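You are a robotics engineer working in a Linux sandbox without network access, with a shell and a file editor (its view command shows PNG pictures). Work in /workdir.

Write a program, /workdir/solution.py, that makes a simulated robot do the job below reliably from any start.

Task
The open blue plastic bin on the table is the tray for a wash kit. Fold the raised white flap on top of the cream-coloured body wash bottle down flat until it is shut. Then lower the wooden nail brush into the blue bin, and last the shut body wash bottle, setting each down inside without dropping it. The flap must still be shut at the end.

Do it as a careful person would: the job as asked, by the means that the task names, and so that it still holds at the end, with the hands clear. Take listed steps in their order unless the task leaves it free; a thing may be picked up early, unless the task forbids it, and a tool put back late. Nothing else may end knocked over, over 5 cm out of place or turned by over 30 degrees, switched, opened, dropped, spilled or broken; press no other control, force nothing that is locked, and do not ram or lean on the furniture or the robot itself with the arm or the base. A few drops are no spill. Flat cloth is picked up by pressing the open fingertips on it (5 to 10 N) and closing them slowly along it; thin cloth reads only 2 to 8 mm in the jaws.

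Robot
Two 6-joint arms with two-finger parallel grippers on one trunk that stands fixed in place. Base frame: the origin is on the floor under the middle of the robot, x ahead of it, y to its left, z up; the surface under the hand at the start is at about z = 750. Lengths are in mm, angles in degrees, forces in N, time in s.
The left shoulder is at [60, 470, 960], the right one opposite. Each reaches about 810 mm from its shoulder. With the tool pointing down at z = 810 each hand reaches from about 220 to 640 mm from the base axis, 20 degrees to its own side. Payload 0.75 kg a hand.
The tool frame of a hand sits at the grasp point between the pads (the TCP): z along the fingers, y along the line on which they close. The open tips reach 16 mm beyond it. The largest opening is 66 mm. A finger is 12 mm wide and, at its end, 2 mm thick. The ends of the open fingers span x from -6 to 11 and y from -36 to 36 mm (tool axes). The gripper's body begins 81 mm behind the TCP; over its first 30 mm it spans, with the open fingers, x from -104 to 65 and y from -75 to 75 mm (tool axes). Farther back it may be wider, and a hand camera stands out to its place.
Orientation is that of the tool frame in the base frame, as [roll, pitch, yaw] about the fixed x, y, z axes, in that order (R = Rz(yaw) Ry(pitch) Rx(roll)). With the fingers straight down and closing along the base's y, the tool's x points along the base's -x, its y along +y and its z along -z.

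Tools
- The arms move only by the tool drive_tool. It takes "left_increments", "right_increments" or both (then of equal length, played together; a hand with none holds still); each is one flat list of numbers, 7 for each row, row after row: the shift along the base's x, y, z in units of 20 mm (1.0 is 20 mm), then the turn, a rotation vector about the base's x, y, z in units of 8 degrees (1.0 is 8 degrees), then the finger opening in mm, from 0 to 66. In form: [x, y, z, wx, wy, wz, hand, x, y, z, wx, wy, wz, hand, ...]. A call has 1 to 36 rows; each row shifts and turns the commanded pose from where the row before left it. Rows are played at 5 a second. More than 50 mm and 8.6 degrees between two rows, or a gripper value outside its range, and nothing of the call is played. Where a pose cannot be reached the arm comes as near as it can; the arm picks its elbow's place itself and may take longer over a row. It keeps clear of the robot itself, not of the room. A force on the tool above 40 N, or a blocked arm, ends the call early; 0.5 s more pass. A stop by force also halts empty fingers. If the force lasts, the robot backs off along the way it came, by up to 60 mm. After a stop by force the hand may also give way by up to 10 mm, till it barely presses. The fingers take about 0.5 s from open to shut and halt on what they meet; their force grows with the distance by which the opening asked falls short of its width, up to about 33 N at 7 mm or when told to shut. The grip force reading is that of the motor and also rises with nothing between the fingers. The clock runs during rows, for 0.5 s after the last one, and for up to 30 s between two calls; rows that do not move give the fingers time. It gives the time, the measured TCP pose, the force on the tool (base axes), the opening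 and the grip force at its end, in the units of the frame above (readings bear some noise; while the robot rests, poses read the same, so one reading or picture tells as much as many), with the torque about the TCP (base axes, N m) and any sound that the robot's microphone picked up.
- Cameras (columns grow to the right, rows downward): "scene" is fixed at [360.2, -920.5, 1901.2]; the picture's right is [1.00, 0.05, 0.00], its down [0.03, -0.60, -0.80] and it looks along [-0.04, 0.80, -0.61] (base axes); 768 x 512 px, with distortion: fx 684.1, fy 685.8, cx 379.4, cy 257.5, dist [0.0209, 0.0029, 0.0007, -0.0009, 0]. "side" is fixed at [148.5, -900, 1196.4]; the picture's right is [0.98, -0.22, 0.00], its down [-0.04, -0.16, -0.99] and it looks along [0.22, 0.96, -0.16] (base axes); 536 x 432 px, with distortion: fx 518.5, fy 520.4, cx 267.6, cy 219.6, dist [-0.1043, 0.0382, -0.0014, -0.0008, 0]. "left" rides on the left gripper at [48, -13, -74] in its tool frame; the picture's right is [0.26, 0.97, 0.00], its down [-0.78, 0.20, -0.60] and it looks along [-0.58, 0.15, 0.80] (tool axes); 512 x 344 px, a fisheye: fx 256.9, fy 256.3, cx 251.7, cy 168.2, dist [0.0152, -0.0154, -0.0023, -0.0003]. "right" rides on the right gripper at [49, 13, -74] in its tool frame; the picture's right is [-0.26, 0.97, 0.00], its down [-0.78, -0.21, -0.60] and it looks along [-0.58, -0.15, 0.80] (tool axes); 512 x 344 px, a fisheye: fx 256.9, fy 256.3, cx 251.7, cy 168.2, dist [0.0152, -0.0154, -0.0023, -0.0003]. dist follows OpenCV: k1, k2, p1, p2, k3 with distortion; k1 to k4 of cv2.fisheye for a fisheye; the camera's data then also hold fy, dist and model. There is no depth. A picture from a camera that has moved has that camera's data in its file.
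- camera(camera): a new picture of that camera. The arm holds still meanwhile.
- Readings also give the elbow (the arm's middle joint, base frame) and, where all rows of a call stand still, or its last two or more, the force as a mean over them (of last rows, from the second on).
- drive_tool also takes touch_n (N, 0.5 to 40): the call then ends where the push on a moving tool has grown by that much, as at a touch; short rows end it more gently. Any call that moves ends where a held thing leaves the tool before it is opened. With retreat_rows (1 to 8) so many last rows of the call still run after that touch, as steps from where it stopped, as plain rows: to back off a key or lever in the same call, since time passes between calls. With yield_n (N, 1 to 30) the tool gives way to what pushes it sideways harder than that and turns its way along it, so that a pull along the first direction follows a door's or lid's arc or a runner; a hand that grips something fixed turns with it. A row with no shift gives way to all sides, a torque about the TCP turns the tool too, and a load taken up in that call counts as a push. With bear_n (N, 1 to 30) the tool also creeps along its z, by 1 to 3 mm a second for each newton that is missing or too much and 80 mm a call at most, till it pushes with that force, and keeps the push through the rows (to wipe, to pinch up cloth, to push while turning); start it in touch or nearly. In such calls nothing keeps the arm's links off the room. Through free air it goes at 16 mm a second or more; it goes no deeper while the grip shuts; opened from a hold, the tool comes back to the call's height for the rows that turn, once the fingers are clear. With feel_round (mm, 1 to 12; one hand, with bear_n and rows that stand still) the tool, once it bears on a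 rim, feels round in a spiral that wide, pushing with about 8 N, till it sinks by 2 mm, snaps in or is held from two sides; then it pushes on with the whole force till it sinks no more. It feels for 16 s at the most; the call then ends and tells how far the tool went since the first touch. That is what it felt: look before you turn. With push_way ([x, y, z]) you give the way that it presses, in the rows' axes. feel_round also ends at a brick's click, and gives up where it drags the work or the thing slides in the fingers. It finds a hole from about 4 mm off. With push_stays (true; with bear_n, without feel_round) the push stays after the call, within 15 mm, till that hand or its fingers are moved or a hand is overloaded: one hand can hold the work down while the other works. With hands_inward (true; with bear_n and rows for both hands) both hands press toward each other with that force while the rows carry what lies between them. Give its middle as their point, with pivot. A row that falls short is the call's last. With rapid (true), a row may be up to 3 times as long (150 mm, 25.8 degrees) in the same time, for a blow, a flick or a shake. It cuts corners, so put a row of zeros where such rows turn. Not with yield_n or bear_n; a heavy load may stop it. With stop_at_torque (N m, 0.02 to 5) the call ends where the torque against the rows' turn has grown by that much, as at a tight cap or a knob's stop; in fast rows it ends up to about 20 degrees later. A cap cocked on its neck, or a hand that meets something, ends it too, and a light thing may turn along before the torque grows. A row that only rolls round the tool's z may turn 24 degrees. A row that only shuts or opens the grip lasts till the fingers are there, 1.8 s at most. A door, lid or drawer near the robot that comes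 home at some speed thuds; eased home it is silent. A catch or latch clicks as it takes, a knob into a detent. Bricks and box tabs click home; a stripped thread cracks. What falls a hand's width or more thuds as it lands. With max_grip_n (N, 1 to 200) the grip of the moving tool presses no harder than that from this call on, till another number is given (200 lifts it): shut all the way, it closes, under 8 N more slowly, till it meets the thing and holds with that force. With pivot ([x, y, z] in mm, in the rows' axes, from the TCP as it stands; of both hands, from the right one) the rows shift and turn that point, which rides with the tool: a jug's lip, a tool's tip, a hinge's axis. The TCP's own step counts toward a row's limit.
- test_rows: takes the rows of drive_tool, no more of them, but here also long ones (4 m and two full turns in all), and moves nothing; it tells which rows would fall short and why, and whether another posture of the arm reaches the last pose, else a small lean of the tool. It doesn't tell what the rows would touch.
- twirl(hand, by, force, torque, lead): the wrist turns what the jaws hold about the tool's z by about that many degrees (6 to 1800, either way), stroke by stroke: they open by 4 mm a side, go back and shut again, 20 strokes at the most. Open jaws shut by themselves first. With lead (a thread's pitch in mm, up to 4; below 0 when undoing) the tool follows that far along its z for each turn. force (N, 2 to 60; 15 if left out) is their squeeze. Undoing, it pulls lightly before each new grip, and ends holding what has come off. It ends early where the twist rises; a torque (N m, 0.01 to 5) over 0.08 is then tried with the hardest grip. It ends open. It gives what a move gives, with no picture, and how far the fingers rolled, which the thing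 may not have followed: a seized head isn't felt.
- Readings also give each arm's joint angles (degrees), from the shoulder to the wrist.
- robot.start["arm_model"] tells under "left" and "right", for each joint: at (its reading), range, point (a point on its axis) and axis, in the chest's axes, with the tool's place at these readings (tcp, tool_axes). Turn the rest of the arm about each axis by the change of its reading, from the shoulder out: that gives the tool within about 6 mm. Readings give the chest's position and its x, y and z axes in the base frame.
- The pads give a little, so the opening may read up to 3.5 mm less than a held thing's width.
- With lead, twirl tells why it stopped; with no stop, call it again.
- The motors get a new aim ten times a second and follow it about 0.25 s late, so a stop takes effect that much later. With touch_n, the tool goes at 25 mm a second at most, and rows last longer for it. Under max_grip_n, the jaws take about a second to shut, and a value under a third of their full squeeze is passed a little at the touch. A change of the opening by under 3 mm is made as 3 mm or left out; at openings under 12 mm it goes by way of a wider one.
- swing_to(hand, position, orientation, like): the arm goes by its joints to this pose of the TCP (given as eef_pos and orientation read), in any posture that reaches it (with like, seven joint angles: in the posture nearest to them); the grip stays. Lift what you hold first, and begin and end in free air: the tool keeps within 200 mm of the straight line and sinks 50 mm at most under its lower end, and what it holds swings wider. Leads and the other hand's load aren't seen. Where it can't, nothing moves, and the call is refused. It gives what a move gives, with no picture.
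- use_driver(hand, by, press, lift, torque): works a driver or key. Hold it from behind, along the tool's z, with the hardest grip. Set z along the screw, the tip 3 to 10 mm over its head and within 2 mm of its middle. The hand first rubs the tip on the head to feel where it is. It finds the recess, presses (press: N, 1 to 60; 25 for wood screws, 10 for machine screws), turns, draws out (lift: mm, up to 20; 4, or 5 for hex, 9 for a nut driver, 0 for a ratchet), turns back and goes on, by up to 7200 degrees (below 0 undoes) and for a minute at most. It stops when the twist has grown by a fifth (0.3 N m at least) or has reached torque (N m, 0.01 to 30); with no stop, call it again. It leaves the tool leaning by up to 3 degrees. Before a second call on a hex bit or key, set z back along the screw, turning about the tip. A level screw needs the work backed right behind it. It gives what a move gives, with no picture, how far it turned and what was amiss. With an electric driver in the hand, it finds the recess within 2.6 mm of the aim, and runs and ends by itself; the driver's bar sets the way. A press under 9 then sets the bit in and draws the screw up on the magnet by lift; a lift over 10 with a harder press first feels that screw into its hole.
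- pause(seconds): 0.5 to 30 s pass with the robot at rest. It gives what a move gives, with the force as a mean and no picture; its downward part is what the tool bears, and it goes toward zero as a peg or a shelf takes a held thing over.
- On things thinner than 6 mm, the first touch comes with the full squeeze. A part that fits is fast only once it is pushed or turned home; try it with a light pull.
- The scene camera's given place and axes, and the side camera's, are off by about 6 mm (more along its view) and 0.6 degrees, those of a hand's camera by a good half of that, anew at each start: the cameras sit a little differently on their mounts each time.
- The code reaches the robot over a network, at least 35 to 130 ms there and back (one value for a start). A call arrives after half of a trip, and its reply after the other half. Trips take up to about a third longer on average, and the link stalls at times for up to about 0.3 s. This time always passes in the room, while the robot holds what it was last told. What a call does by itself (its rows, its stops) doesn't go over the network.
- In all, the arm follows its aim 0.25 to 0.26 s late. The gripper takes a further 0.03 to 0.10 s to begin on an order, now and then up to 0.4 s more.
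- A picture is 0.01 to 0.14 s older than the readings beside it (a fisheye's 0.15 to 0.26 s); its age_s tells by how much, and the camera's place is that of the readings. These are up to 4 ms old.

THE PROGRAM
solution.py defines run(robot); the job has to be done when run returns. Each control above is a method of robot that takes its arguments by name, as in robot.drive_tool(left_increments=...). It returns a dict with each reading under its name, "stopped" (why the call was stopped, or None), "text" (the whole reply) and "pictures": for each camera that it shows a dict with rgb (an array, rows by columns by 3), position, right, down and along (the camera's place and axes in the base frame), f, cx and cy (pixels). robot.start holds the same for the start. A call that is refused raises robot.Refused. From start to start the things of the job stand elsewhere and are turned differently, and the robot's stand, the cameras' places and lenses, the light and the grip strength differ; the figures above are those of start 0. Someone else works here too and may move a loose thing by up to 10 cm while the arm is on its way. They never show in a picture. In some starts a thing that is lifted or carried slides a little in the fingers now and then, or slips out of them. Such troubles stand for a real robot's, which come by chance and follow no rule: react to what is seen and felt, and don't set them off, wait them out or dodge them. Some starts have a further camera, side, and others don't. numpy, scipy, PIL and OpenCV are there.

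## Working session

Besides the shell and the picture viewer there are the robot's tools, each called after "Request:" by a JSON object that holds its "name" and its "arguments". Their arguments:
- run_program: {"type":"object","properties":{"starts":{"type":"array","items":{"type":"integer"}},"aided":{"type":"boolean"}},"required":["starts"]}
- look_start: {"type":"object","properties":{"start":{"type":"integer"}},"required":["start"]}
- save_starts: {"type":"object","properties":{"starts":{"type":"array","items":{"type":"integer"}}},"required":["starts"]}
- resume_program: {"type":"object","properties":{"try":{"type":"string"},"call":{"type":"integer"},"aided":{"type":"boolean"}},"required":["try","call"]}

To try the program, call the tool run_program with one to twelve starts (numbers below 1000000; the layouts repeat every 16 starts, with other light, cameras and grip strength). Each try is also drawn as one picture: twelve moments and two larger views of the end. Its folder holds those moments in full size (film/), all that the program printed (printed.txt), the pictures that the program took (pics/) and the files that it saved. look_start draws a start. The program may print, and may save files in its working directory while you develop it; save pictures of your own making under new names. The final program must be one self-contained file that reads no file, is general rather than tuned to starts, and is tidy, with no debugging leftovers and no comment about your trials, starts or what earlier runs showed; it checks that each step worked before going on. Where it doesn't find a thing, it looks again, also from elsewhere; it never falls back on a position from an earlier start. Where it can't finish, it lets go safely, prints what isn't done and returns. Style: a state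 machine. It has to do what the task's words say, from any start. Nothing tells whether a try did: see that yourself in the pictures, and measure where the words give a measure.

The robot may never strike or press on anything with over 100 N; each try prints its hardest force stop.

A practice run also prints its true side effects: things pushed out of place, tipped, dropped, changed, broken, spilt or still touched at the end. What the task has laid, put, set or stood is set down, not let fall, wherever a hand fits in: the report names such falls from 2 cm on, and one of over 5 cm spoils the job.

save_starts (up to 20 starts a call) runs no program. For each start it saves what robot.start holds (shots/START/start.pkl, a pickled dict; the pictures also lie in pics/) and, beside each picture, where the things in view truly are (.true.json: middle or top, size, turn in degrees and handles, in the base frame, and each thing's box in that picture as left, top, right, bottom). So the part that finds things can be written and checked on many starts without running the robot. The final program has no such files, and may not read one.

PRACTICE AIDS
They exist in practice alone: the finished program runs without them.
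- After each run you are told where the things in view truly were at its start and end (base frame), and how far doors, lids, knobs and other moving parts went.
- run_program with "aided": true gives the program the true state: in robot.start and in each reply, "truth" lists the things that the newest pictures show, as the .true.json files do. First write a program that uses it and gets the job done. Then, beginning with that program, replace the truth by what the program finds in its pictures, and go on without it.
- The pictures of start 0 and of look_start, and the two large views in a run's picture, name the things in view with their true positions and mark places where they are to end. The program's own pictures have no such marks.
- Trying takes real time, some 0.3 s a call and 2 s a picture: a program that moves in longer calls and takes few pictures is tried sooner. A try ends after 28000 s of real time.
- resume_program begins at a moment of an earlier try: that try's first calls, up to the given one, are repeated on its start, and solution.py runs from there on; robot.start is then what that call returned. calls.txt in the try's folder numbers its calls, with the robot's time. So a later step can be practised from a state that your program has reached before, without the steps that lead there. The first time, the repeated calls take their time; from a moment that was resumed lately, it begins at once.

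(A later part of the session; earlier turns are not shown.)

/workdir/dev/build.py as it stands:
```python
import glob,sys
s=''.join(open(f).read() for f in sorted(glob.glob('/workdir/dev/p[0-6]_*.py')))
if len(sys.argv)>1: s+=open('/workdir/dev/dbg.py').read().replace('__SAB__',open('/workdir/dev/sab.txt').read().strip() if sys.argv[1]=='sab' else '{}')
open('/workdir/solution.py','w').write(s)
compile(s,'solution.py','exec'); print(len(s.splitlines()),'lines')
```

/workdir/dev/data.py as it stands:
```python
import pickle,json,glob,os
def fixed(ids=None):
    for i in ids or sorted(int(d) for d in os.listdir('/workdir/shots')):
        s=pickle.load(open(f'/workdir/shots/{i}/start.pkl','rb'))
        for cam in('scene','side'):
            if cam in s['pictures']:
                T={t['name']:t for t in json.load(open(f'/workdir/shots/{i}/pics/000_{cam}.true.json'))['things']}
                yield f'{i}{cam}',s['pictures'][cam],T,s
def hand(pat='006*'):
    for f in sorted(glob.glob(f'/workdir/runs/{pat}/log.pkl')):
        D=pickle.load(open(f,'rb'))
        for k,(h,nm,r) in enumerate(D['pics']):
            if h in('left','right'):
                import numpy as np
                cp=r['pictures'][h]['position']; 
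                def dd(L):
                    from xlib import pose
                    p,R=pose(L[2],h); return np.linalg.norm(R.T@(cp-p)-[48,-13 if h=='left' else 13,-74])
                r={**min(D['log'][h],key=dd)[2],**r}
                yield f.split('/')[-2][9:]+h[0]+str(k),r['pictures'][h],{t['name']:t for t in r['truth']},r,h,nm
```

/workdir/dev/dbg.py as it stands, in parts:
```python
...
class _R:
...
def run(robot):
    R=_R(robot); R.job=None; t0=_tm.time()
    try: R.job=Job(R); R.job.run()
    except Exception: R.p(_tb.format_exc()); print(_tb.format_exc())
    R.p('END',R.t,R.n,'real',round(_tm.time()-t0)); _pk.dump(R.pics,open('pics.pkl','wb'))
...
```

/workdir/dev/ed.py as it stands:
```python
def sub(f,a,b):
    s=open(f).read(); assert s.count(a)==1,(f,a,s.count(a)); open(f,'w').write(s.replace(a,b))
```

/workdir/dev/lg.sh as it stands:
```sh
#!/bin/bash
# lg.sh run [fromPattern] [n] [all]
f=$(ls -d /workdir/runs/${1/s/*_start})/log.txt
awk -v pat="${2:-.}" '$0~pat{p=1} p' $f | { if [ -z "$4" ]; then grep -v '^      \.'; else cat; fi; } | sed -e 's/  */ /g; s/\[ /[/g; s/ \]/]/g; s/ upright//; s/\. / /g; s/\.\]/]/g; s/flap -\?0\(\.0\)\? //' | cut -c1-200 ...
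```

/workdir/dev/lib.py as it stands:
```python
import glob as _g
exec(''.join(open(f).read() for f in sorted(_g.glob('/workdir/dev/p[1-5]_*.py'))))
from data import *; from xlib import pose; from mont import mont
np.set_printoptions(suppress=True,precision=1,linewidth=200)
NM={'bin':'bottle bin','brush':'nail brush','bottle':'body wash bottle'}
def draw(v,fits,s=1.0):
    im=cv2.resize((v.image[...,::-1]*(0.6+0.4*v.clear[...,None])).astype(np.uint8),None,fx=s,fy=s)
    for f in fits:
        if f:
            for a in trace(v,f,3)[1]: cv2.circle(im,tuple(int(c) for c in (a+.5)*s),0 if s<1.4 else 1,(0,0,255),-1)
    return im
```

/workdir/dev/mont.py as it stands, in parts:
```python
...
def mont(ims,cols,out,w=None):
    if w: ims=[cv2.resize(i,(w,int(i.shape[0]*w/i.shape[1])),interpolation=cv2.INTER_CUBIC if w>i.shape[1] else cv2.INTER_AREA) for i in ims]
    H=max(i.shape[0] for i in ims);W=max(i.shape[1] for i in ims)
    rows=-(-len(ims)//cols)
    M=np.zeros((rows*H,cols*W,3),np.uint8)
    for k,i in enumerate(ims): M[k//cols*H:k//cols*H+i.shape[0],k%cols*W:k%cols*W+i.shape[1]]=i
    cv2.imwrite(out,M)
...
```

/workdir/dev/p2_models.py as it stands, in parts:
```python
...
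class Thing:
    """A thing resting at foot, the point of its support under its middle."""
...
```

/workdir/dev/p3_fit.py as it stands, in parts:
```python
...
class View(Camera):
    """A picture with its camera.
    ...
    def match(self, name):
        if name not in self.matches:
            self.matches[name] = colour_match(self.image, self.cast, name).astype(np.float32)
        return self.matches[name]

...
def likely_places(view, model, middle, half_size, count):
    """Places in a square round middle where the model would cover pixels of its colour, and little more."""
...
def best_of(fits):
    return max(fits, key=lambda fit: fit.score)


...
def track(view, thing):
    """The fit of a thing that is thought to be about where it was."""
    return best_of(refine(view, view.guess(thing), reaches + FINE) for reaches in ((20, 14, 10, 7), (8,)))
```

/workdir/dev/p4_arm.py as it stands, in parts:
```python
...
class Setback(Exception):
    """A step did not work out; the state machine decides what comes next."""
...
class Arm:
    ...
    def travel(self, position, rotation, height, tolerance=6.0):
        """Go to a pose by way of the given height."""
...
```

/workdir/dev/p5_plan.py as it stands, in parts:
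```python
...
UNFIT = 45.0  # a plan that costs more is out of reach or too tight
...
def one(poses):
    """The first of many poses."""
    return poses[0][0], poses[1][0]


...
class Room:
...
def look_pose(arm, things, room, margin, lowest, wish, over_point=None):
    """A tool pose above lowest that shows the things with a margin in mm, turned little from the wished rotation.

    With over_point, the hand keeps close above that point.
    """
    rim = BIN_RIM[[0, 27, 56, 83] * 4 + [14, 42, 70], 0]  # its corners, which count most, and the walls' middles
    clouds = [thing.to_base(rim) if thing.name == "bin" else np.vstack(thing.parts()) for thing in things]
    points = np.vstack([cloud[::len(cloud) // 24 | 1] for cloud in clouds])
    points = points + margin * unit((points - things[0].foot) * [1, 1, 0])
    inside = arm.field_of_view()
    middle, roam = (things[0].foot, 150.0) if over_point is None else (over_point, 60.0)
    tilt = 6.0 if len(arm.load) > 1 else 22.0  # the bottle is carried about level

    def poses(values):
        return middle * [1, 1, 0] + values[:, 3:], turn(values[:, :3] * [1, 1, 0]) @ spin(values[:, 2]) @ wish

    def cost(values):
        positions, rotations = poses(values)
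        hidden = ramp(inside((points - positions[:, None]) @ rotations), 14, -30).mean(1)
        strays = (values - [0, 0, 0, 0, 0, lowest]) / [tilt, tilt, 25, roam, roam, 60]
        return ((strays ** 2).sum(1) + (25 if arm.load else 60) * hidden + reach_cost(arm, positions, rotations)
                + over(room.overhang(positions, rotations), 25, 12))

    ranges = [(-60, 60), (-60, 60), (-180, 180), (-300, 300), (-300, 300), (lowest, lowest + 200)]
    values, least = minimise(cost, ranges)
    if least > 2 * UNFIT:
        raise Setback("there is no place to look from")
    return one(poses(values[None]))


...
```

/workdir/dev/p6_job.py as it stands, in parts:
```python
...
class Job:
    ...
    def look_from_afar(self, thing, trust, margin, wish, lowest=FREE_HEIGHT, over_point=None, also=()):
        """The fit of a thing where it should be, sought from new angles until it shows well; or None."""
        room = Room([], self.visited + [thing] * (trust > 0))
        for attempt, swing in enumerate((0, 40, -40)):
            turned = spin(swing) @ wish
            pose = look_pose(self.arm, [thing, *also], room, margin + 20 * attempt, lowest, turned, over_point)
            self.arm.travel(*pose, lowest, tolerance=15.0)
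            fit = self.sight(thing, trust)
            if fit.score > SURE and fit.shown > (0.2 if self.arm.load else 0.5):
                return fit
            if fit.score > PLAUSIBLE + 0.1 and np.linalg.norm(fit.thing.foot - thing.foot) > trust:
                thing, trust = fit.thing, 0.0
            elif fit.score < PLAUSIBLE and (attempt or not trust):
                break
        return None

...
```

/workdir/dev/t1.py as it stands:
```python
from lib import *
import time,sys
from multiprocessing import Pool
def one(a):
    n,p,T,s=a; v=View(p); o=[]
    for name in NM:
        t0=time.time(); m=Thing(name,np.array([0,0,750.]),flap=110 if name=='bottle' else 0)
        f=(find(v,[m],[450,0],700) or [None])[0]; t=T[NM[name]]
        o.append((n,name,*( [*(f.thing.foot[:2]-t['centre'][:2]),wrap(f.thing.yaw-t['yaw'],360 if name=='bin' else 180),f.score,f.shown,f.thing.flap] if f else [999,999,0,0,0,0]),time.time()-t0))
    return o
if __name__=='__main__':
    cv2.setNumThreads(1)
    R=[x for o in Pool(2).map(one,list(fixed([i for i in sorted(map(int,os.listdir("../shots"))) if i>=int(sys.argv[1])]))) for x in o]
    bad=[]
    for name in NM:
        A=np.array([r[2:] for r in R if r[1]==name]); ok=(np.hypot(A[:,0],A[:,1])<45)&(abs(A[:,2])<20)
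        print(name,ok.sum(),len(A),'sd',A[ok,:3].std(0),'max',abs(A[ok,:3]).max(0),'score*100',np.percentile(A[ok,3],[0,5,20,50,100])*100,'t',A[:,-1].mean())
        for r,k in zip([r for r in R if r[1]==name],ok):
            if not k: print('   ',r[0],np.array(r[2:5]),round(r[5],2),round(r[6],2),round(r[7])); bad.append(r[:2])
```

Request:
{"name": "save_starts", "arguments": {"starts": [1040,1041,1042,1043,1044,1045,1046,1047,1048,1049,1050,1051,1052,1053,1054,1055,1056,1057,1058,1059]}}

```text
shots/1040: start.pkl, pics/000_scene.true.json, pics/000_right.true.json, pics/000_left.true.json, pics/000_side.true.json
shots/1041: start.pkl, pics/000_scene.true.json, pics/000_right.true.json, pics/000_left.true.json, pics/000_side.true.json
shots/1042: start.pkl, pics/000_scene.true.json, pics/000_right.true.json, pics/000_left.true.json, pics/000_side.true.json
shots/1043: start.pkl, pics/000_scene.true.json, pics/000_right.true.json, pics/000_left.true.json, pics/000_side.true.json
shots/1044: start.pkl, pics/000_scene.true.json, pics/000_right.true.json, pics/000_left.true.json, pics/000_side.true.json
shots/1045: start.pkl, pics/000_scene.true.json, pics/000_right.true.json, pics/000_left.true.json, pics/000_side.true.json
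shots/1046: start.pkl, pics/000_scene.true.json, pics/000_right.true.json, pics/000_left.true.json, pics/000_side.true.json
shots/1047: start.pkl, pics/000_scene.true.json, pics/000_right.true.json, pics/000_left.true.json, pics/000_side.true.json
shots/1048: start.pkl, pics/000_scene.true.json, pics/000_right.true.json, pics/000_left.true.json, pics/000_side.true.json
shots/1049: start.pkl, pics/000_scene.true.json, pics/000_right.true.json, pics/000_left.true.json, pics/000_side.true.json
shots/1050: start.pkl, pics/000_scene.true.json, pics/000_right.true.json, pics/000_left.true.json, pics/000_side.true.json
shots/1051: start.pkl, pics/000_scene.true.json, pics/000_right.true.json, pics/000_left.true.json, pics/000_side.true.json
shots/1052: start.pkl, pics/000_scene.true.json, pics/000_right.true.json, pics/000_left.true.json, pics/000_side.true.json
shots/1053: start.pkl, pics/000_scene.true.json, pics/000_right.true.json, pics/000_left.true.json, pics/000_side.true.json
shots/1054: start.pkl, pics/000_scene.true.json, pics/000_right.true.json, pics/000_left.true.json, pics/000_side.true.json
shots/1055: start.pkl, pics/000_scene.true.json, pics/000_right.true.json, pics/000_left.true.json, pics/000_side.true.json
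shots/1056: start.pkl, pics/000_scene.true.json, pics/000_right.true.json, pics/000_left.true.json, pics/000_side.true.json
shots/1057: start.pkl, pics/000_scene.true.json, pics/000_right.true.json, pics/000_left.true.json, pics/000_side.true.json
shots/1058: start.pkl, pics/000_scene.true.json, pics/000_right.true.json, pics/000_left.true.json, pics/000_side.true.json
shots/1059: start.pkl, pics/000_scene.true.json, pics/000_right.true.json, pics/000_left.true.json, pics/000_side.true.json
```

```bash
cd /workdir/dev; grep -n 'relayed' p6_job.py; grep -n 'balance' p*.py; ls ../shots | wc -l; sed -i 's/Pool(2).map(one,list(fixed()))/Pool(2).map(one,list(fixed([i for i in sorted(map(int,os.listdir("..\/shots"))) if i>=int(sys.argv[1])])))/' t1.py; time timeout 570 python3 t1.py 1000
```

```text
38:        self.handled, self.relayed = set(), []
363:        if cost > RELAY_COST + 6 and (cost > UNFIT or self.relayed.count(thing.name) < 2):
436:            self.relayed.append(name)
p3_fit.py:106:    def balance(self, parts):
p4_arm.py:282:        view.balance(fingers)
120
bin 111 120 sd [7.9 9.2 1.1] max [28.1 32.5  8. ] score*100 [30.6 44.3 54.5 58.6 68.7] t 1.8016175091266633
    1000side [ 83.6 -37.9 -90.3] 0.25 1.0 0
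    1009side [  -2.3    1.6 -179.2] 0.55 1.0 0
    1025scene [-70.8 -26.6  90.7] 0.29 1.0 0
    1030scene [ 24.7  20.4 179.8] 0.3 1.0 0
    1036side [  -8.4   11.5 -178.9] 0.53 1.0 0
    1037side [-25.    1.6 176.7] 0.62 1.0 0
    1038side [-123.9   -4.4  146.7] 0.3 0.63 0
    1046side [ 124.    -2.6 -119. ] 0.29 1.0 0
    1054side [  47.    -4.3 -102.9] 0.25 1.0 0
brush 116 120 sd [9.  8.3 0.9] max [40.2 28.8  7.2] score*100 [39.4 52.8 65.3 77.  88.4] t 0.25594402352968854
    1025scene [-31.   15.   20.8] 0.23 1.0 0
    1037side [-68.3  14.8   0.8] 0.69 1.0 0
    1041side [-37.8  26.6   1. ] 0.7 1.0 0
    1055side [ 40.5  -6.6 -29.1] 0.44 1.0 0
bottle 112 120 sd [9.  9.2 1.8] max [40.9 30.1  7.1] score*100 [34.9 49.4 62.5 70.7 87.5] t 1.9602523624897004
    1000side [-175.8 -367.7   78.5] 0.34 1.0 108
    1017side [ 55.1 114.2  54.6] 0.38 1.0 111
    1025scene [  18.9 -445.4   47.1] 0.34 1.0 108
    1027scene [ 531.9 -229.   -77.7] 0.26 1.0 109
    1029side [ 591.9 -453.4  -69.5] 0.3 1.0 118
    1035side [ 653.2 -374.1   17.7] 0.28 1.0 113
    1037side [-85.6  22.   -3.9] 0.66 1.0 113
    1051side [ 665.9 -357.3   17.9] 0.3 1.0 111
real	4m4.217s
user	7m54.375s
sys	0m3.001s
```

```bash
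cd /workdir/dev; python3 - <<'E'
from lib import *
ims=[]
for n,p,T,s in fixed([1025,1030,1027]):
    v=View(p); im=p['rgb'][...,::-1].copy(); print(n,v.cast*100,p['rgb'].mean((0,1)))
    if 'scene' in n:
        ims.append(im); m=np.dstack([v.match(k) for k in('bin','bottle','brush')]); ims.append((m*255).astype(np.uint8))
mont(ims,2,'../pics/m.png',768)
E
```

```text
1025scene [-1.8  2.1] [66.6 75.3 80.3]
1025side [-4.8  2.4] [71.5 82.  87.5]
1030scene [ 2.7 -2.5] [72.9 74.1 71.9]
1030side [ 2.  -0.6] [73.  77.1 78.5]
1027scene [ 2.9 -2.4] [70.1 73.2 73.4]
1027side [ 3.4 -3.3] [72.9 76.2 75. ]
```

View /workdir/pics/m.png

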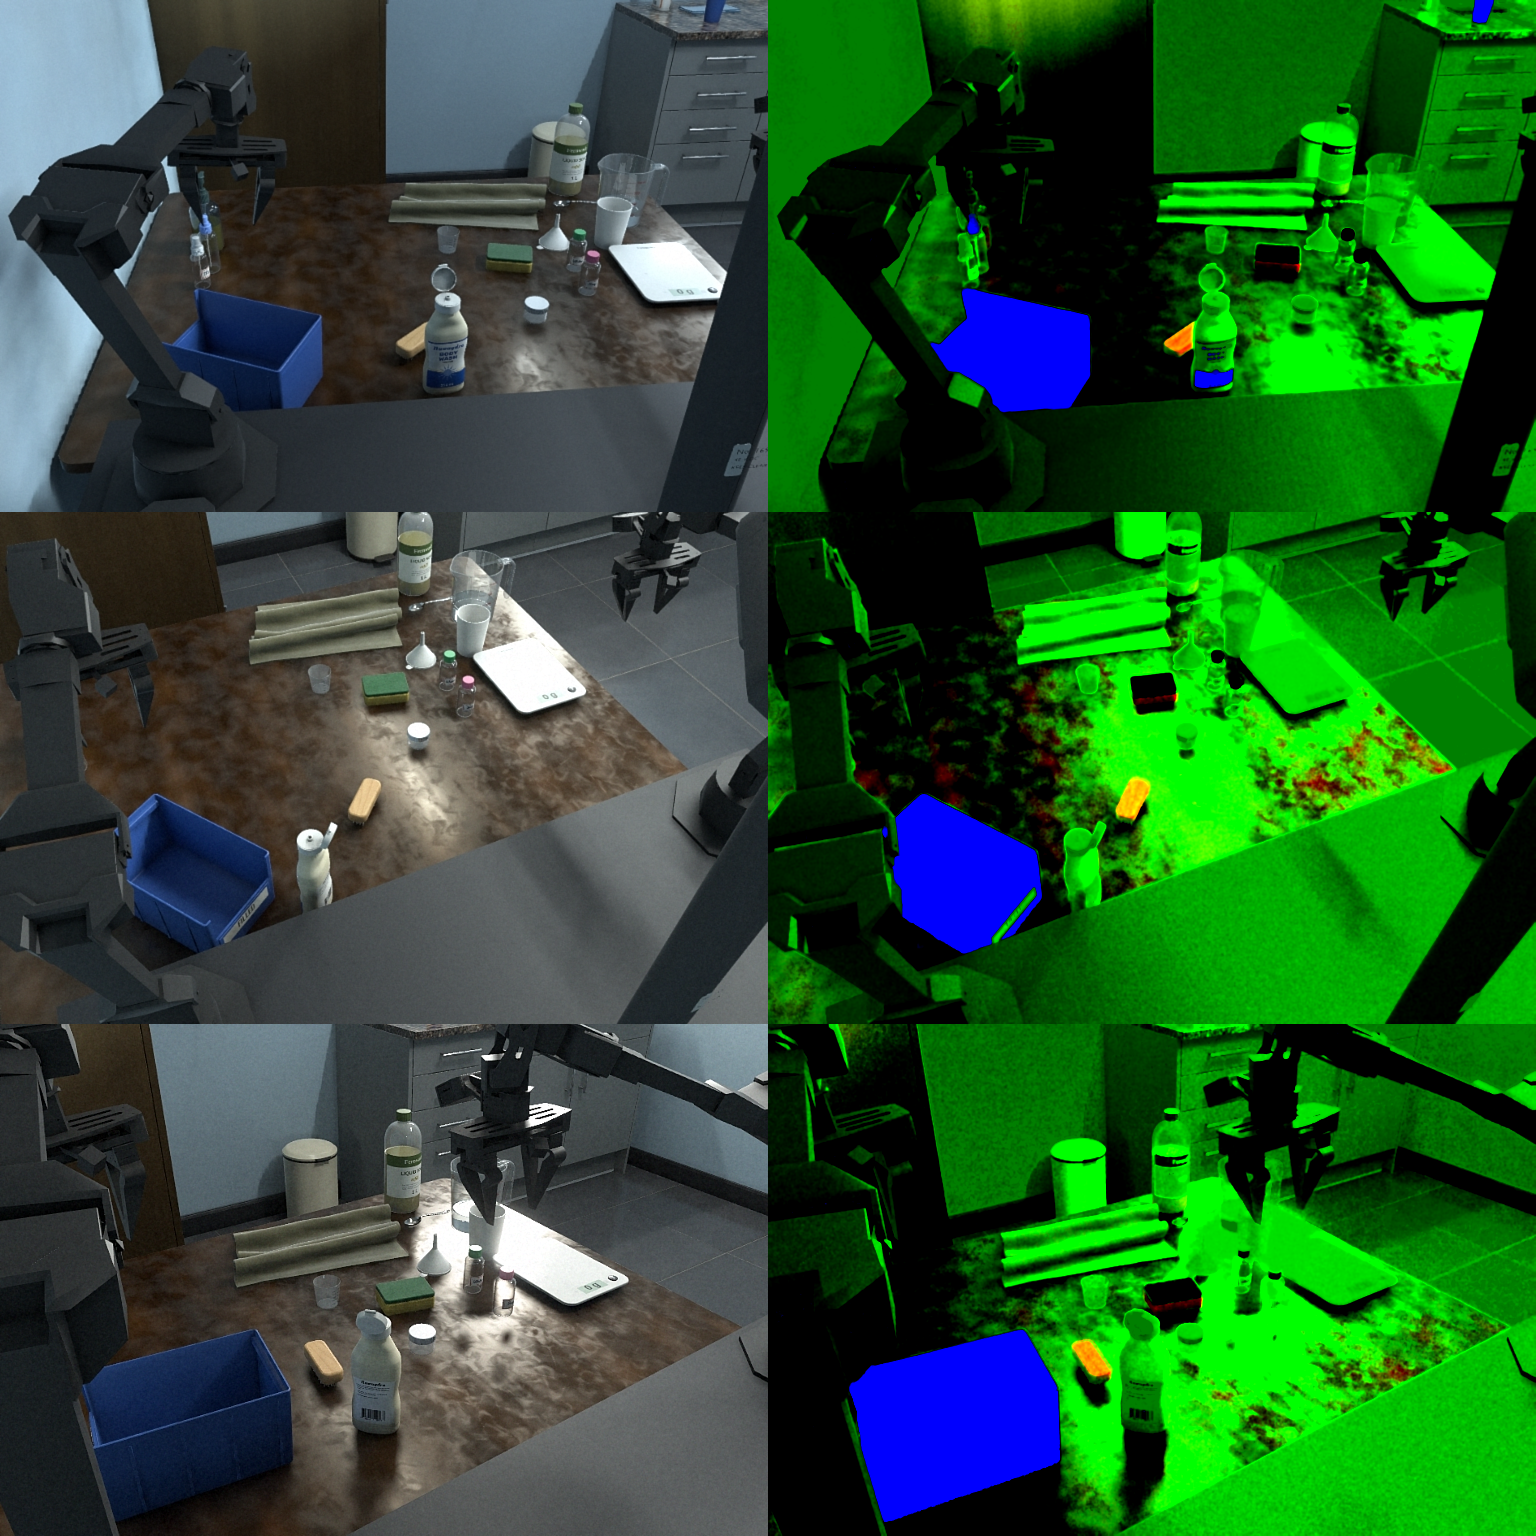

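```bash
cd /workdir/dev; python3 - <<'E'
from ed import sub
sub('dbg.py','''    R=_R(robot); R.job=None;''','''    R=_R(robot)
    if __NOSIDE__: R.start={**R.start,'pictures':{k:v for k,v in R.start['pictures'].items() if k!='side'}}
    R.job=None;''')
sub('build.py',""" if sys.argv[1]=='sab' else '{}')""",""" if sys.argv[1]=='sab' else '{}').replace('__NOSIDE__',str('noside' in sys.argv))""")
E
python3 build.py dbg noside; tail -22 ../solution.py | head -8
```

```text
1748 lines
def run(robot):
    R=_R(robot)
    if True: R.start={**R.start,'pictures':{k:v for k,v in R.start['pictures'].items() if k!='side'}}
    R.job=None; t0=_tm.time()
    try: R.job=Job(R); R.job.run()
    except Exception: R.p(_tb.format_exc()); print(_tb.format_exc())
    R.p('END',R.t,R.n,'real',round(_tm.time()-t0)); _pk.dump(R.pics,open('pics.pkl','wb'))
# practice-only: let go of the carried thing once, to rehearse the recovery
```

Request:
{"name": "run_program", "arguments": {"starts": [1025,1027,1030,66,1037,1000], "aided": true}}

```text
start 1025: the program ran to its end; ended at 278 s after 159 calls; force stops 0; side effects: none; picture: runs/023_start1025/film.png
truly, at the start (base frame, mm): body wash bottle flip lid middle [326.0, 111.0, 944.0], turned to 110.0 degrees (shut 0.0, open 150.0); nail brush middle [395.0, 136.0, 767.0], turned 131.0 degrees; bottle bin middle [327.0, 440.0, 812.0], turned 154.0 degrees; body wash bottle middle [296.0, 108.0, 838.0], turned -85.0 degrees; kitchen scale tare button middle [504.0, -465.0, 769.0], slid to -0.0 (shut 0.0, open 2.0); kitchen scale middle [590.0, -410.0, 759.0], turned -90.0 degrees; bottle cap middle [550.0, -230.0, 831.0], turned -85.0 degrees; medium travel bottle middle [550.0, -230.0, 793.0], turned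 -85.0 degrees; bottle cap middle [640.0, -235.0, 831.0], turned -95.0 degrees; medium travel bottle middle [640.0, -235.0, 793.0], turned -95.0 degrees; mixing cup middle [735.0, -345.0, 800.0], turned 0.0 degrees; white spray button middle [649.0, 546.0, 859.0], slid to -0.0 (shut 0.0, open 5.0); spray hood middle [649.0, 546.0, 856.0], turned -25.0 degrees
truly, at the end (base frame, mm): body wash bottle flip lid middle [297.0, 401.0, 934.0], turned to -0.0 degrees (shut 0.0, open 150.0); nail brush middle [352.0, 465.0, 771.0], turned 154.0 degrees; bottle bin middle [327.0, 440.0, 812.0], turned 154.0 degrees; body wash bottle middle [297.0, 402.0, 842.0], turned -46.0 degrees; kitchen scale tare button middle [504.0, -465.0, 769.0], slid to -0.0 (shut 0.0, open 2.0); bottle cap middle [550.0, -230.0, 831.0], turned -85.0 degrees
truly, parts that move: body wash bottle flip lid turns from 0 (shut) to 150 (open) degrees: 110 at the start, -0 to 110 on the way, -0 at the end; kitchen scale tare button slides from 0 (shut) to 2 (open) mm: -0 at the start, -0 to -0 on the way, -0 at the end; white spray button slides from 0 (shut) to 5 (open) mm: -0 at the start, -0 to -0 on the way, -0 at the end; blue spray button slides from 0 (shut) to 5 (open) mm: -0 at the start, -0 to -0 on the way, -0 at the end
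search: there is no place to look from
search: there is no place to look from
search: there is no place to look from
The flap is shut, and brush and bottle are in the bin.

start 1027: the program ran to its end; ended at 235 s after 129 calls; force stops 0; side effects: none; picture: runs/023_start1027/film.png
truly, at the start (base frame, mm): body wash bottle flip lid middle [357.0, 91.0, 944.0], turned to 110.0 degrees (shut 0.0, open 150.0); nail brush middle [520.0, 76.0, 767.0], turned 172.0 degrees; bottle bin middle [462.0, 305.0, 812.0], turned 172.0 degrees; body wash bottle middle [378.0, 70.0, 838.0], turned 45.0 degrees; jar lid middle [490.0, -93.0, 779.0], turned 0.0 degrees; white spray button middle [599.0, 496.0, 859.0], slid to -0.0 (shut 0.0, open 5.0); travel jar middle [490.0, -93.0, 766.0], turned 0.0 degrees; spray top middle [599.0, 496.0, 803.0], turned -25.0 degrees; bottle cap middle [500.0, -280.0, 831.0], turned -85.0 degrees; blue spray button middle [661.0, 486.0, 874.0], slid to -0.0 (shut 0.0, open 5.0); spray top middle [661.0, 486.0, 811.0], turned 20.0 degrees; slim spray bottle middle [599.0, 496.0, 795.0], turned -25.0 degrees; medium travel bottle middle [500.0, -280.0, 793.0], turned -85.0 degrees
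truly, at the end (base frame, mm): body wash bottle flip lid middle [461.0, 270.0, 934.0], turned to -0.0 degrees (shut 0.0, open 150.0); nail brush middle [482.0, 358.0, 771.0], turned 175.0 degrees; bottle bin middle [462.0, 305.0, 812.0], turned 172.0 degrees; body wash bottle middle [461.0, 270.0, 842.0], turned 69.0 degrees; bottle cap middle [500.0, -280.0, 831.0], turned -85.0 degrees; kitchen scale tare button middle [454.0, -515.0, 769.0], slid to -0.0 (shut 0.0, open 2.0); medium travel bottle middle [500.0, -280.0, 793.0], turned -85.0 degrees; white spray button middle [599.0, 496.0, 859.0], slid to -0.0 (shut 0.0, open 5.0); spray hood middle [599.0, 496.0, 856.0], turned -25.0 degrees; bottle cap middle [590.0, -285.0, 831.0], turned -95.0 degrees
truly, parts that move: body wash bottle flip lid turns from 0 (shut) to 150 (open) degrees: 110 at the start, -0 to 110 on the way, -0 at the end; white spray button slides from 0 (shut) to 5 (open) mm: -0 at the start, -0 to -0 on the way, -0 at the end; blue spray button slides from 0 (shut) to 5 (open) mm: -0 at the start, -0 to -0 on the way, -0 at the end; kitchen scale tare button slides from 0 (shut) to 2 (open) mm: -0 at the start, -0 to -0 on the way, -0 at the end; soap pump slides from 0 (shut) to 11 (open) mm: -0 at the start, -0 to -0 on the way, -0 at the end; pump swivel turns from 0 (shut) to 360 (open) degrees: 0 at the start, 0 to 0 on the way, 0 at the end
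search: there is no place to look from
pick: the brush is not as it was
The flap is shut, and brush and bottle are in the bin.

start 1030: the program ran to its end; ended at 180 s after 109 calls; force stops 0; side effects: none; picture: runs/023_start1030/film.png
truly, at the start (base frame, mm): body wash bottle flip lid middle [216.0, 194.0, 944.0], turned to 110.0 degrees (shut 0.0, open 150.0); nail brush middle [392.0, 66.0, 767.0], turned -44.0 degrees; bottle bin middle [327.0, 400.0, 812.0], turned -54.0 degrees; body wash bottle middle [235.0, 217.0, 838.0], turned 139.0 degrees; kitchen scale tare button middle [504.0, -465.0, 769.0], slid to -0.0 (shut 0.0, open 2.0); kitchen scale middle [590.0, -410.0, 759.0], turned -90.0 degrees; bottle cap middle [550.0, -230.0, 831.0], turned -85.0 degrees; medium travel bottle middle [550.0, -230.0, 793.0], turned -85.0 degrees; bottle cap middle [640.0, -235.0, 831.0], turned -95.0 degrees; medium travel bottle middle [640.0, -235.0, 793.0], turned -95.0 degrees; mixing cup middle [735.0, -345.0, 800.0], turned 0.0 degrees
truly, at the end (base frame, mm): body wash bottle flip lid middle [359.0, 439.0, 934.0], turned to -0.0 degrees (shut 0.0, open 150.0); nail brush middle [299.0, 369.0, 771.0], turned -51.0 degrees; bottle bin middle [327.0, 400.0, 812.0], turned -55.0 degrees; body wash bottle middle [360.0, 439.0, 842.0], turned -163.0 degrees; kitchen scale tare button middle [504.0, -465.0, 769.0], slid to -0.0 (shut 0.0, open 2.0); bottle cap middle [550.0, -230.0, 831.0], turned -85.0 degrees
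truly, parts that move: body wash bottle flip lid turns from 0 (shut) to 150 (open) degrees: 110 at the start, -0 to 110 on the way, -0 at the end; kitchen scale tare button slides from 0 (shut) to 2 (open) mm: -0 at the start, -0 to -0 on the way, -0 at the end; white spray button slides from 0 (shut) to 5 (open) mm: -0 at the start, -0 to -0 on the way, -0 at the end; blue spray button slides from 0 (shut) to 5 (open) mm: -0 at the start, -0 to -0 on the way, -0 at the end
The flap is shut, and brush and bottle are in the bin.

start 66: the program ran to its end; ended at 379 s after 192 calls; force stops 0; side effects: none; picture: runs/023_start66/film.png
truly, at the start (base frame, mm): body wash bottle flip lid middle [314.0, -249.0, 944.0], turned to 110.0 degrees (shut 0.0, open 150.0); nail brush middle [503.0, -44.0, 767.0], turned -96.0 degrees; bottle bin middle [575.0, 157.0, 812.0], turned -19.0 degrees; body wash bottle middle [320.0, -220.0, 838.0], turned 168.0 degrees; bottle cap middle [550.0, -280.0, 831.0], turned -85.0 degrees; medium travel bottle middle [550.0, -280.0, 793.0], turned -85.0 degrees; jar lid middle [540.0, -333.0, 779.0], turned 0.0 degrees; travel jar middle [540.0, -333.0, 766.0], turned 0.0 degrees; bottle cap middle [640.0, -285.0, 831.0], turned -95.0 degrees; medium travel bottle middle [640.0, -285.0, 793.0], turned -95.0 degrees; kitchen scale tare button middle [504.0, -515.0, 769.0], slid to -0.0 (shut 0.0, open 2.0)
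truly, at the end (base frame, mm): body wash bottle flip lid middle [616.0, 191.0, 934.0], turned to -0.0 degrees (shut 0.0, open 150.0); nail brush middle [576.0, 142.0, 771.0], turned -19.0 degrees; bottle bin middle [575.0, 157.0, 812.0], turned -19.0 degrees; body wash bottle middle [615.0, 192.0, 842.0], turned 69.0 degrees; bottle cap middle [550.0, -280.0, 831.0], turned -85.0 degrees; kitchen scale tare button middle [504.0, -515.0, 769.0], slid to -0.0 (shut 0.0, open 2.0); jar lid middle [540.0, -333.0, 779.0], turned 0.0 degrees
truly, parts that move: body wash bottle flip lid turns from 0 (shut) to 150 (open) degrees: 110 at the start, -0 to 110 on the way, -0 at the end; kitchen scale tare button slides from 0 (shut) to 2 (open) mm: -0 at the start, -0 to -0 on the way, -0 at the end; white spray button slides from 0 (shut) to 5 (open) mm: -0 at the start, -0 to -0 on the way, -0 at the end; blue spray button slides from 0 (shut) to 5 (open) mm: -0 at the start, -0 to -0 on the way, -0 at the end; soap pump slides from 0 (shut) to 11 (open) mm: -0 at the start, -0 to -0 on the way, -0 at the end; pump swivel turns from 0 (shut) to 360 (open) degrees: 0 at the start, 0 to 0 on the way, 0 at the end
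pick: the brush does not show from close by
The flap is shut, and brush and bottle are in the bin.

start 1037: the program ran to its end; ended at 175 s after 103 calls; force stops 0; side effects: none; picture: runs/023_start1037/film.png
truly, at the start (base frame, mm): body wash bottle flip lid middle [250.0, 79.0, 944.0], turned to 110.0 degrees (shut 0.0, open 150.0); nail brush middle [326.0, 21.0, 767.0], turned -160.0 degrees; bottle bin middle [405.0, 305.0, 812.0], turned -31.0 degrees; body wash bottle middle [225.0, 62.0, 838.0], turned -56.0 degrees; kitchen scale tare button middle [504.0, -515.0, 769.0], slid to -0.0 (shut 0.0, open 2.0); bottle cap middle [550.0, -280.0, 831.0], turned -85.0 degrees; kitchen scale middle [590.0, -460.0, 759.0], turned -90.0 degrees; medium travel bottle middle [550.0, -280.0, 793.0], turned -85.0 degrees; bottle cap middle [640.0, -285.0, 831.0], turned -95.0 degrees; medium travel bottle middle [640.0, -285.0, 793.0], turned -95.0 degrees; jar lid middle [435.0, -150.0, 779.0], turned 0.0 degrees; mixing cup middle [735.0, -395.0, 800.0], turned 0.0 degrees; travel jar middle [435.0, -150.0, 766.0], turned 0.0 degrees
truly, at the end (base frame, mm): body wash bottle flip lid middle [429.0, 337.0, 934.0], turned to -0.0 degrees (shut 0.0, open 150.0); nail brush middle [384.0, 261.0, 771.0], turned 150.0 degrees; bottle bin middle [405.0, 305.0, 812.0], turned -31.0 degrees; body wash bottle middle [429.0, 338.0, 842.0], turned -4.0 degrees; bottle cap middle [550.0, -280.0, 831.0], turned -85.0 degrees; kitchen scale tare button middle [504.0, -515.0, 769.0], slid to -0.0 (shut 0.0, open 2.0); medium travel bottle middle [550.0, -280.0, 793.0], turned -85.0 degrees; jar lid middle [435.0, -150.0, 779.0], turned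 0.0 degrees
truly, parts that move: body wash bottle flip lid turns from 0 (shut) to 150 (open) degrees: 110 at the start, 0 to 110 on the way, -0 at the end; kitchen scale tare button slides from 0 (shut) to 2 (open) mm: -0 at the start, -0 to -0 on the way, -0 at the end; blue spray button slides from 0 (shut) to 5 (open) mm: -0 at the start, -0 to -0 on the way, -0 at the end; white spray button slides from 0 (shut) to 5 (open) mm: -0 at the start, -0 to -0 on the way, -0 at the end; soap pump slides from 0 (shut) to 11 (open) mm: -0 at the start, -0 to -0 on the way, -0 at the end; pump swivel turns from 0 (shut) to 360 (open) degrees: 0 at the start, 0 to 0 on the way, 0 at the end
The flap is shut, and brush and bottle are in the bin.

start 1000: the program ran to its end; ended at 162 s after 99 calls; force stops 0; side effects: none; picture: runs/023_start1000/film.png
truly, at the start (base frame, mm): body wash bottle flip lid middle [302.0, 116.0, 944.0], turned to 110.0 degrees (shut 0.0, open 150.0); nail brush middle [353.0, 22.0, 767.0], turned 129.0 degrees; bottle bin middle [403.0, 499.0, 812.0], turned -174.0 degrees; body wash bottle middle [274.0, 126.0, 838.0], turned -110.0 degrees; kitchen scale tare button middle [554.0, -515.0, 769.0], slid to -0.0 (shut 0.0, open 2.0); bottle cap middle [600.0, -280.0, 831.0], turned -85.0 degrees; kitchen scale middle [640.0, -460.0, 759.0], turned -90.0 degrees; medium travel bottle middle [600.0, -280.0, 793.0], turned -85.0 degrees; bottle cap middle [690.0, -285.0, 831.0], turned -95.0 degrees; medium travel bottle middle [690.0, -285.0, 793.0], turned -95.0 degrees; jar lid middle [523.0, -150.0, 779.0], turned 0.0 degrees; travel jar middle [523.0, -150.0, 766.0], turned 0.0 degrees
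truly, at the end (base frame, mm): body wash bottle flip lid middle [410.0, 461.0, 934.0], turned to -0.0 degrees (shut 0.0, open 150.0); nail brush middle [409.0, 548.0, 771.0], turned -173.0 degrees; bottle bin middle [403.0, 499.0, 812.0], turned -174.0 degrees; body wash bottle middle [411.0, 461.0, 842.0], turned -57.0 degrees
truly, parts that move: body wash bottle flip lid turns from 0 (shut) to 150 (open) degrees: 110 at the start, -0 to 110 on the way, -0 at the end; kitchen scale tare button slides from 0 (shut) to 2 (open) mm: -0 at the start, -0 to -0 on the way, -0 at the end; white spray button slides from 0 (shut) to 5 (open) mm: -0 at the start, -0 to -0 on the way, -0 at the end; blue spray button slides from 0 (shut) to 5 (open) mm: -0 at the start, -0 to -0 on the way, -0 at the end; soap pump slides from 0 (shut) to 11 (open) mm: -0 at the start, -0 to -0 on the way, -0 at the end
The flap is shut, and brush and bottle are in the bin.
```

```bash
cd /workdir/dev; python3 chk.py 023; ./lg.sh 023s1025 . 32; ./lg.sh 023s1027 . 14;  ./lg.sh 023s66 'PICK brush' 22; cat ../runs/023_start1025/calls.txt | head -30 | cut -c1-100
```

```text
== 023_start66 END 379.0 192 real 444
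   SET_DOWN !! moved nail brush [381.0, -104.0, 770.0] -> [375.0, -109.0, 767.0] yaw -48.0 -48.0 tilt 0
   held brush: dist 20..[18,20] tilt max 17.0 last 15.0
   PICK !! moved nail brush [375.0, -109.0, 767.0] -> [307.0, -38.0, 767.0] yaw -48.0 -48.0 tilt 0
   PICK  ** SETBACK Setback('the brush does not show from close by')
   held brush: dist 30..[30,34] tilt max 12.0 last 11.0
   held bottle: dist 81..[80,81] tilt max 4.0 last 1.0 ax max 3.6 last 1.2
   held bottle: dist 87..[87,87] tilt max 7.0 last 1.0 ax max 7.5 last 1.2
   low: PIC#13 brush 0.10
== 023_start1000 END 162.0 99 real 194
   held brush: dist 19..[19,21] tilt max 14.0 last 0.0
   held bottle: dist 79..[79,82] tilt max 4.0 last 1.0 ax max 4.0 last 1.3
== 023_start1025 END 278.0 159 real 339
   SEARCH  ** SETBACK Setback('there is no place to look from')
   SEARCH  ** SETBACK Setback('there is no place to look from')
   SEARCH  ** SETBACK Setback('there is no place to look from')
   held brush: dist 27..[24,28] tilt max 11.0 last 1.0
   held bottle: dist 84..[80,84] tilt max 7.0 last 0.0 ax max 6.9 last 0.0
   low: SEA#0 bottle 0.15, SEA#1 bottle 0.24, SEA#2 bottle 0.30, SEA#3 bottle 0.18, SEA#4 bottle 0.19, SEA#5 bottle 0.21, SEA#6 bottle 0.27, SEA#7 bottle 0.22, SEA#8 bottle 0.23, SEA#9 bottle 0.17, SEA#10 bottle 0.19, SEA#11 bottle 0.20, SEA#13 bin 0.40, PLA#34 bin 0.48
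== 023_start1027 END 235.2 129 real 273
   SEARCH  ** SETBACK Setback('there is no place to look from')
   PICK !! moved nail brush [520.0, 76.0, 767.0] -> [490.0, 39.0, 767.0] yaw 172.0 168.0 tilt 0
   PICK !! moved nail brush [490.0, 39.0, 767.0] -> [479.0, 25.0, 767.0] yaw 168.0 168.0 tilt 0
   PICK  ** SETBACK Setback('the brush is not as it was')
   held brush: dist 17..[17,22] tilt max 12.0 last 2.0
   held bottle: dist 81..[81,83] tilt max 2.0 last 1.0 ax max 2.8 last 1.2
   low: SEA#0 bottle 0.50
== 023_start1030 END 179.9 109 real 224
   held brush: dist 23..[19,23] tilt max 8.0 last 0.0
   held bottle: dist 79..[79,80] tilt max 3.0 last 1.0 ax max 2.6 last 0.6
== 023_start1037 END 174.6 103 real 218
   held brush: dist 19..[19,20] tilt max 7.0 last 1.0
   held bottle: dist 80..[80,82] tilt max 2.0 last 1.0 ax max 1.3 last 0.8
SEARCH bottle call 0 t 0
 see#0 bottle z1017 s0.15 sh0.79 [331.8 -351.3 750] yaw -16 flap 108 lean [-1 0.3 0] rise 0.5 err [35.8 -459.3] 69.3
 see#1 bottle z1025 s0.24 sh0.53 [182.1 -378.9 750] yaw -4 flap 103 lean [2.2 0.1 0] rise 0.3 err [-113.9 -486.9] 80.7
 see#2 bottle z1052 s0.30 sh0.50 [149.9 -329.5 750] yaw 89 flap 110 lean [-1.7 -1.7 0] rise -0.1 err [-146.1 -437.5] -6.3
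 see#3 bottle z1047 s0.18 sh0.76 [117.7 -267.4 750] yaw -112 flap 93 lean [-2.3 1.7 0] rise -0.7 err [-178.3 -375.4] -27.2
 ** SETBACK Setback('there is no place to look from')
RECOVER bottle call 8 t 18
SEARCH bottle call 8 t 18
 see#4 bottle z1031 s0.19 sh0.88 [304.2 -338.8 750] yaw -23 flap 107 lean [0.1 -1 0] rise -0.1 err [8.2 -446.8] 62.1
 ** SETBACK Setback('there is no place to look from')
RECOVER bottle call 12 t 29
SEARCH bottle call 12 t 29
 see#5 bottle z1022 s0.21 sh0.80 [358.9 -313.9 750] yaw 4 flap 101 lean [4.6 -2.5 0] rise -0.1 err [62.9 -421.9] 88.6
 see#6 bottle z1052 s0.27 sh0.45 [135 -265.5 750] yaw 10 flap 111 lean [-1.4 -5.5 0] rise -0.0 err [-161 -373.5] -85.4
 see#7 bottle z1019 s0.22 sh0.75 [155.4 -345.5 750] yaw 88 flap 103 lean [-3 -2.6 0] rise 0.3 err [-140.6 -453.5] -7.4
 see#8 bottle z1069 s0.23 sh0.41 [113.5 -185.7 750] yaw 88 flap 110 lean [-0.8 5.1 0] rise -0.2 err [-182.5 -293.7] -7.3
 ** SETBACK Setback('there is no place to look from')
RECOVER bottle call 22 t 51
SEARCH bottle call 22 t 51
 see#9 bottle z1032 s0.17 sh0.83 [315.7 -324 750] yaw -25 flap 110 lean [4.2 0.6 0] rise -0.2 err [19.7 -432] 59.6
 see#10 bottle z1015 s0.19 sh0.68 [344.4 -332 750] yaw 3 flap 110 lean [-1.1 0.6 0] rise 0.0 err [48.4 -440] 88.2
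 see#11 bottle z1021 s0.20 sh0.61 [131.1 -281.3 750] yaw 10 flap 107 lean [-1.2 -4.6 0] rise 0.1 err [-164.9 -389.3] -84.6
 see#12 bottle z1016 s0.56 sh0.91 [274.8 104.2 750] yaw -93 flap 109 lean [4.4 -0.2 0] rise -0.5 err [-21.2 -3.8] -7.7
SEARCH bin call 35 t 81
 see#13 bin z1033 s0.40 sh0.99 [306.9 438 750] yaw 147 lean [4.6 -2.7 0] rise 3.7 err [-20.1 -2] -6.7
 see#14 bin z1044 s0.64 sh0.87 [332.5 428.2 750] yaw 148 lean [4.2 -1.7 0] rise -3.1 err [5.5 -11.8] -5.7
SEARCH brush call 41 t 96
 see#15 brush z1009 s1.00 sh1.00 [366.7 125.6 750] yaw 126 lean [4.1 1 0] rise -0.9 err [-28.3 -10.4] -5.4
FOLD None call 45 t 104
 stance left [0.2 -0.3 -0]
 see#16 bottle z1013 s0.89 sh0.99 [286.4 107.3 750] yaw -91 flap 111 lean [4.1 -4 0] rise -6.0 err [-9.6 -0.7] -5.6
 see#17 bottle z1001 s0.94 sh1.00 [288.5 109.4 750] yaw -91 flap 110 lean [4.8 -4.1 0] rise -6.1 err [-7.5 1.4] -5.6
SEARCH bottle call 0 t 0
 ** SETBACK Setback('there is no place to look from')
RECOVER bottle call 1 t 4
SEARCH bottle call 1 t 4
 see#0 bottle z1027 s0.50 sh1.00 [372.5 49.5 750] yaw 38 flap 107 lean [-3.8 5.1 0] rise -1.6 err [-5.5 -20.5] -6.8
SEARCH bin call 5 t 14
 see#1 bin z1030 s0.56 sh0.75 [466.9 304.2 750] yaw 172 lean [-4.7 3.6 6.7] rise -1.5 err [4.9 -0.8] 0.1
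SEARCH brush call 9 t 24
 see#2 brush z1009 s0.87 sh1.00 [524.6 70.5 750] yaw -7 lean [-5.9 3.4 6.7] rise -0.3 err [4.6 -5.5] 0.8
FOLD None call 13 t 32
 stance left [0.4 1 15.9]
 see#3 bottle z1013 s0.98 sh1.00 [379.2 64.7 750] yaw 45 flap 109 lean [-4.6 5.1 6.7] rise 0.1 err [1.2 -5.3] -0.4
 see#4 bottle z1000 s0.93 sh1.00 [380 65.2 750] yaw 44 flap 109 lean [-4.8 4.9 6.7] rise -0.4 err [2 -4.8] -0.9
 see#5 bottle z999 s0.92 sh0.89 [379 62.9 750] yaw 46 flap 12 lean [-5.4 4.7 6.7] rise -0.5 err [1 -7.1] 1.1
PICK brush call 46 t 76
 transfer right brush [380 -100 750] 135 [130.9 -10 9.8 8.7] [0 0 0 -7.2 1.3] cost [1.8] [0.4]
 see#8 brush z1005 s0.98 sh1.00 [499.9 -42.9 750] yaw 87 lean [-1 -0.3 0] rise -3.0 err [-3.1 1.1] 3.0
 see#9 brush z847 s0.94 sh1.00 [501.3 -43.2 750] yaw 87 lean [-1.2 -0.7 0] rise -2.0 err [-1.7 0.8] 3.0
 see#10 brush z779 s0.84 sh0.82 [500.9 -43.1 750] yaw 87 lean [-1.2 -0.5 0] rise -1.8 err [-2.1 0.9] 2.7
 !! moved nail brush [503.0, -44.0, 767.0] -> [500.0, -43.0, 767.0] yaw -96.0 -97.0 tilt 0
PLACE brush call 61 t 122
SET_DOWN brush call 61 t 122
 !! moved nail brush [381.0, -104.0, 770.0] -> [375.0, -109.0, 767.0] yaw -48.0 -48.0 tilt 0
PICK brush call 76 t 145
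 transfer left bin [570.5 154.5 750] -19 [169 27.3 20.8 -10] [12.2 -4.5 179.9 -8.5 -5.9] cost [9.1] [7.8]
 see#11 brush z1016 s0.92 sh1.00 [372.1 -119.5 750] yaw 131 lean [0.3 -2.3 -2.8] rise 0.2 err [-2.9 -10.5] -0.8
 see#12 brush z1016 s0.84 sh1.00 [370.4 -122.2 750] yaw 131 lean [-0.8 -2.2 -2.8] rise -1.2 err [-4.6 -13.2] -0.7
 !! moved nail brush [375.0, -109.0, 767.0] -> [307.0, -38.0, 767.0] yaw -48.0 -48.0 tilt 0
 see#13 brush z821 s0.10 sh0.68 [376 -53.7 750] yaw 1 lean [-0.6 -2.2 -2.8] rise -1.3 err [69 -15.7] 49.2
 ** SETBACK Setback('the brush does not show from close by')
RECOVER brush call 86 t 178
SEARCH brush call 87 t 183
 see#14 brush z1009 s0.87 sh1.00 [299.6 -40 750] yaw 136 lean [-1 -0.7 0] rise -2.6 err [-7.4 -2] 3.9
PICK brush call 90 t 192
 transfer left bin [570.5 154.5 750] -19 [199.2 11 23.3 -3.4] [6.8 -37.4 203.5 -16.2 1.4] cost [1.7] [7.4]
 see#15 brush z1006 s1.01 sh1.00 [302.6 -51.5 750] yaw 132 lean [-1.2 -2.3 -2.8] rise -2.3 err [-4.4 -13.5] -0.1
1 5.8 s drive_tool
2 5.8 s camera
3 9.4 s drive_tool
4 9.5 s camera
5 13.4 s drive_tool
6 13.5 s camera
7 18.5 s drive_tool
8 18.6 s camera
9 24.6 s drive_tool
10 24.7 s camera
11 28.7 s drive_tool
12 28.8 s camera
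13 33.0 s drive_tool
14 33.1 s camera
15 37.2 s drive_tool
16 37.3 s camera
17 41.0 s drive_tool
18 41.1 s camera
19 45.5 s drive_tool
20 45.6 s camera
21 51.4 s drive_tool
22 51.5 s camera
23 56.4 s drive_tool
24 56.5 s camera
25 60.7 s drive_tool
26 60.8 s camera
27 64.3 s drive_tool
28 64.4 s camera
29 68.5 s drive_tool
30 68.6 s camera
```

```bash
cd /workdir/dev; python3 - <<'E'
from ed import sub
sub('p5_plan.py','''    if least > 2 * UNFIT:
        raise Setback("there is no place to look from")
    return one(poses(values[None]))''','''    return one(poses(values[None])) if least < 2 * UNFIT else None''')
sub('p5_plan.py','''    With over_point, the hand keeps close above that point.''','''    With over_point, the hand keeps close above that point. Gives None where no such pose is within reach.''')
sub('p6_job.py','''            self.arm.travel(*pose, lowest, tolerance=15.0)''','''            if not pose:
                break
            self.arm.travel(*pose, lowest, tolerance=15.0)''')
E
cat > t16.py <<'E'
from lib import *
for n,p,T,s in fixed([1000,1017,1025,1027,1029,1035,1051]):
    if n not in '1000side 1017side 1025scene 1027scene 1029side 1035side 1051side'.split(): continue
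    v=View(p); t=T[NM['bottle']]; m=Thing('bottle',np.array([0,0,750.]),flap=110)
    P=likely_places(v,m,[450,0],700,60)
    d=[np.linalg.norm(q.foot[:2]-t['centre'][:2]) for q in P]
    g=best_of(track(v,replace(m,foot=np.array([*t['centre'][:2],750.]),yaw=t['yaw']+e)) for e in(0,180))
    print(n,len(P),[(i,round(x)) for i,x in enumerate(d) if x<50],'true fit',round(g.score,2))
E
python3 t16.py
```

```text
1000side 60 [(29, 48), (35, 18)] true fit 0.2
1017side 60 [(6, 14)] true fit 0.35
1025scene 60 [(16, 41), (29, 34)] true fit 0.49
1027scene 60 [(18, 42), (49, 36)] true fit 0.36
1029side 60 [(14, 22), (32, 40)] true fit 0.5
1035side 60 [(6, 32), (20, 50)] true fit 0.35
1051side 60 [(25, 46)] true fit 0.38
```

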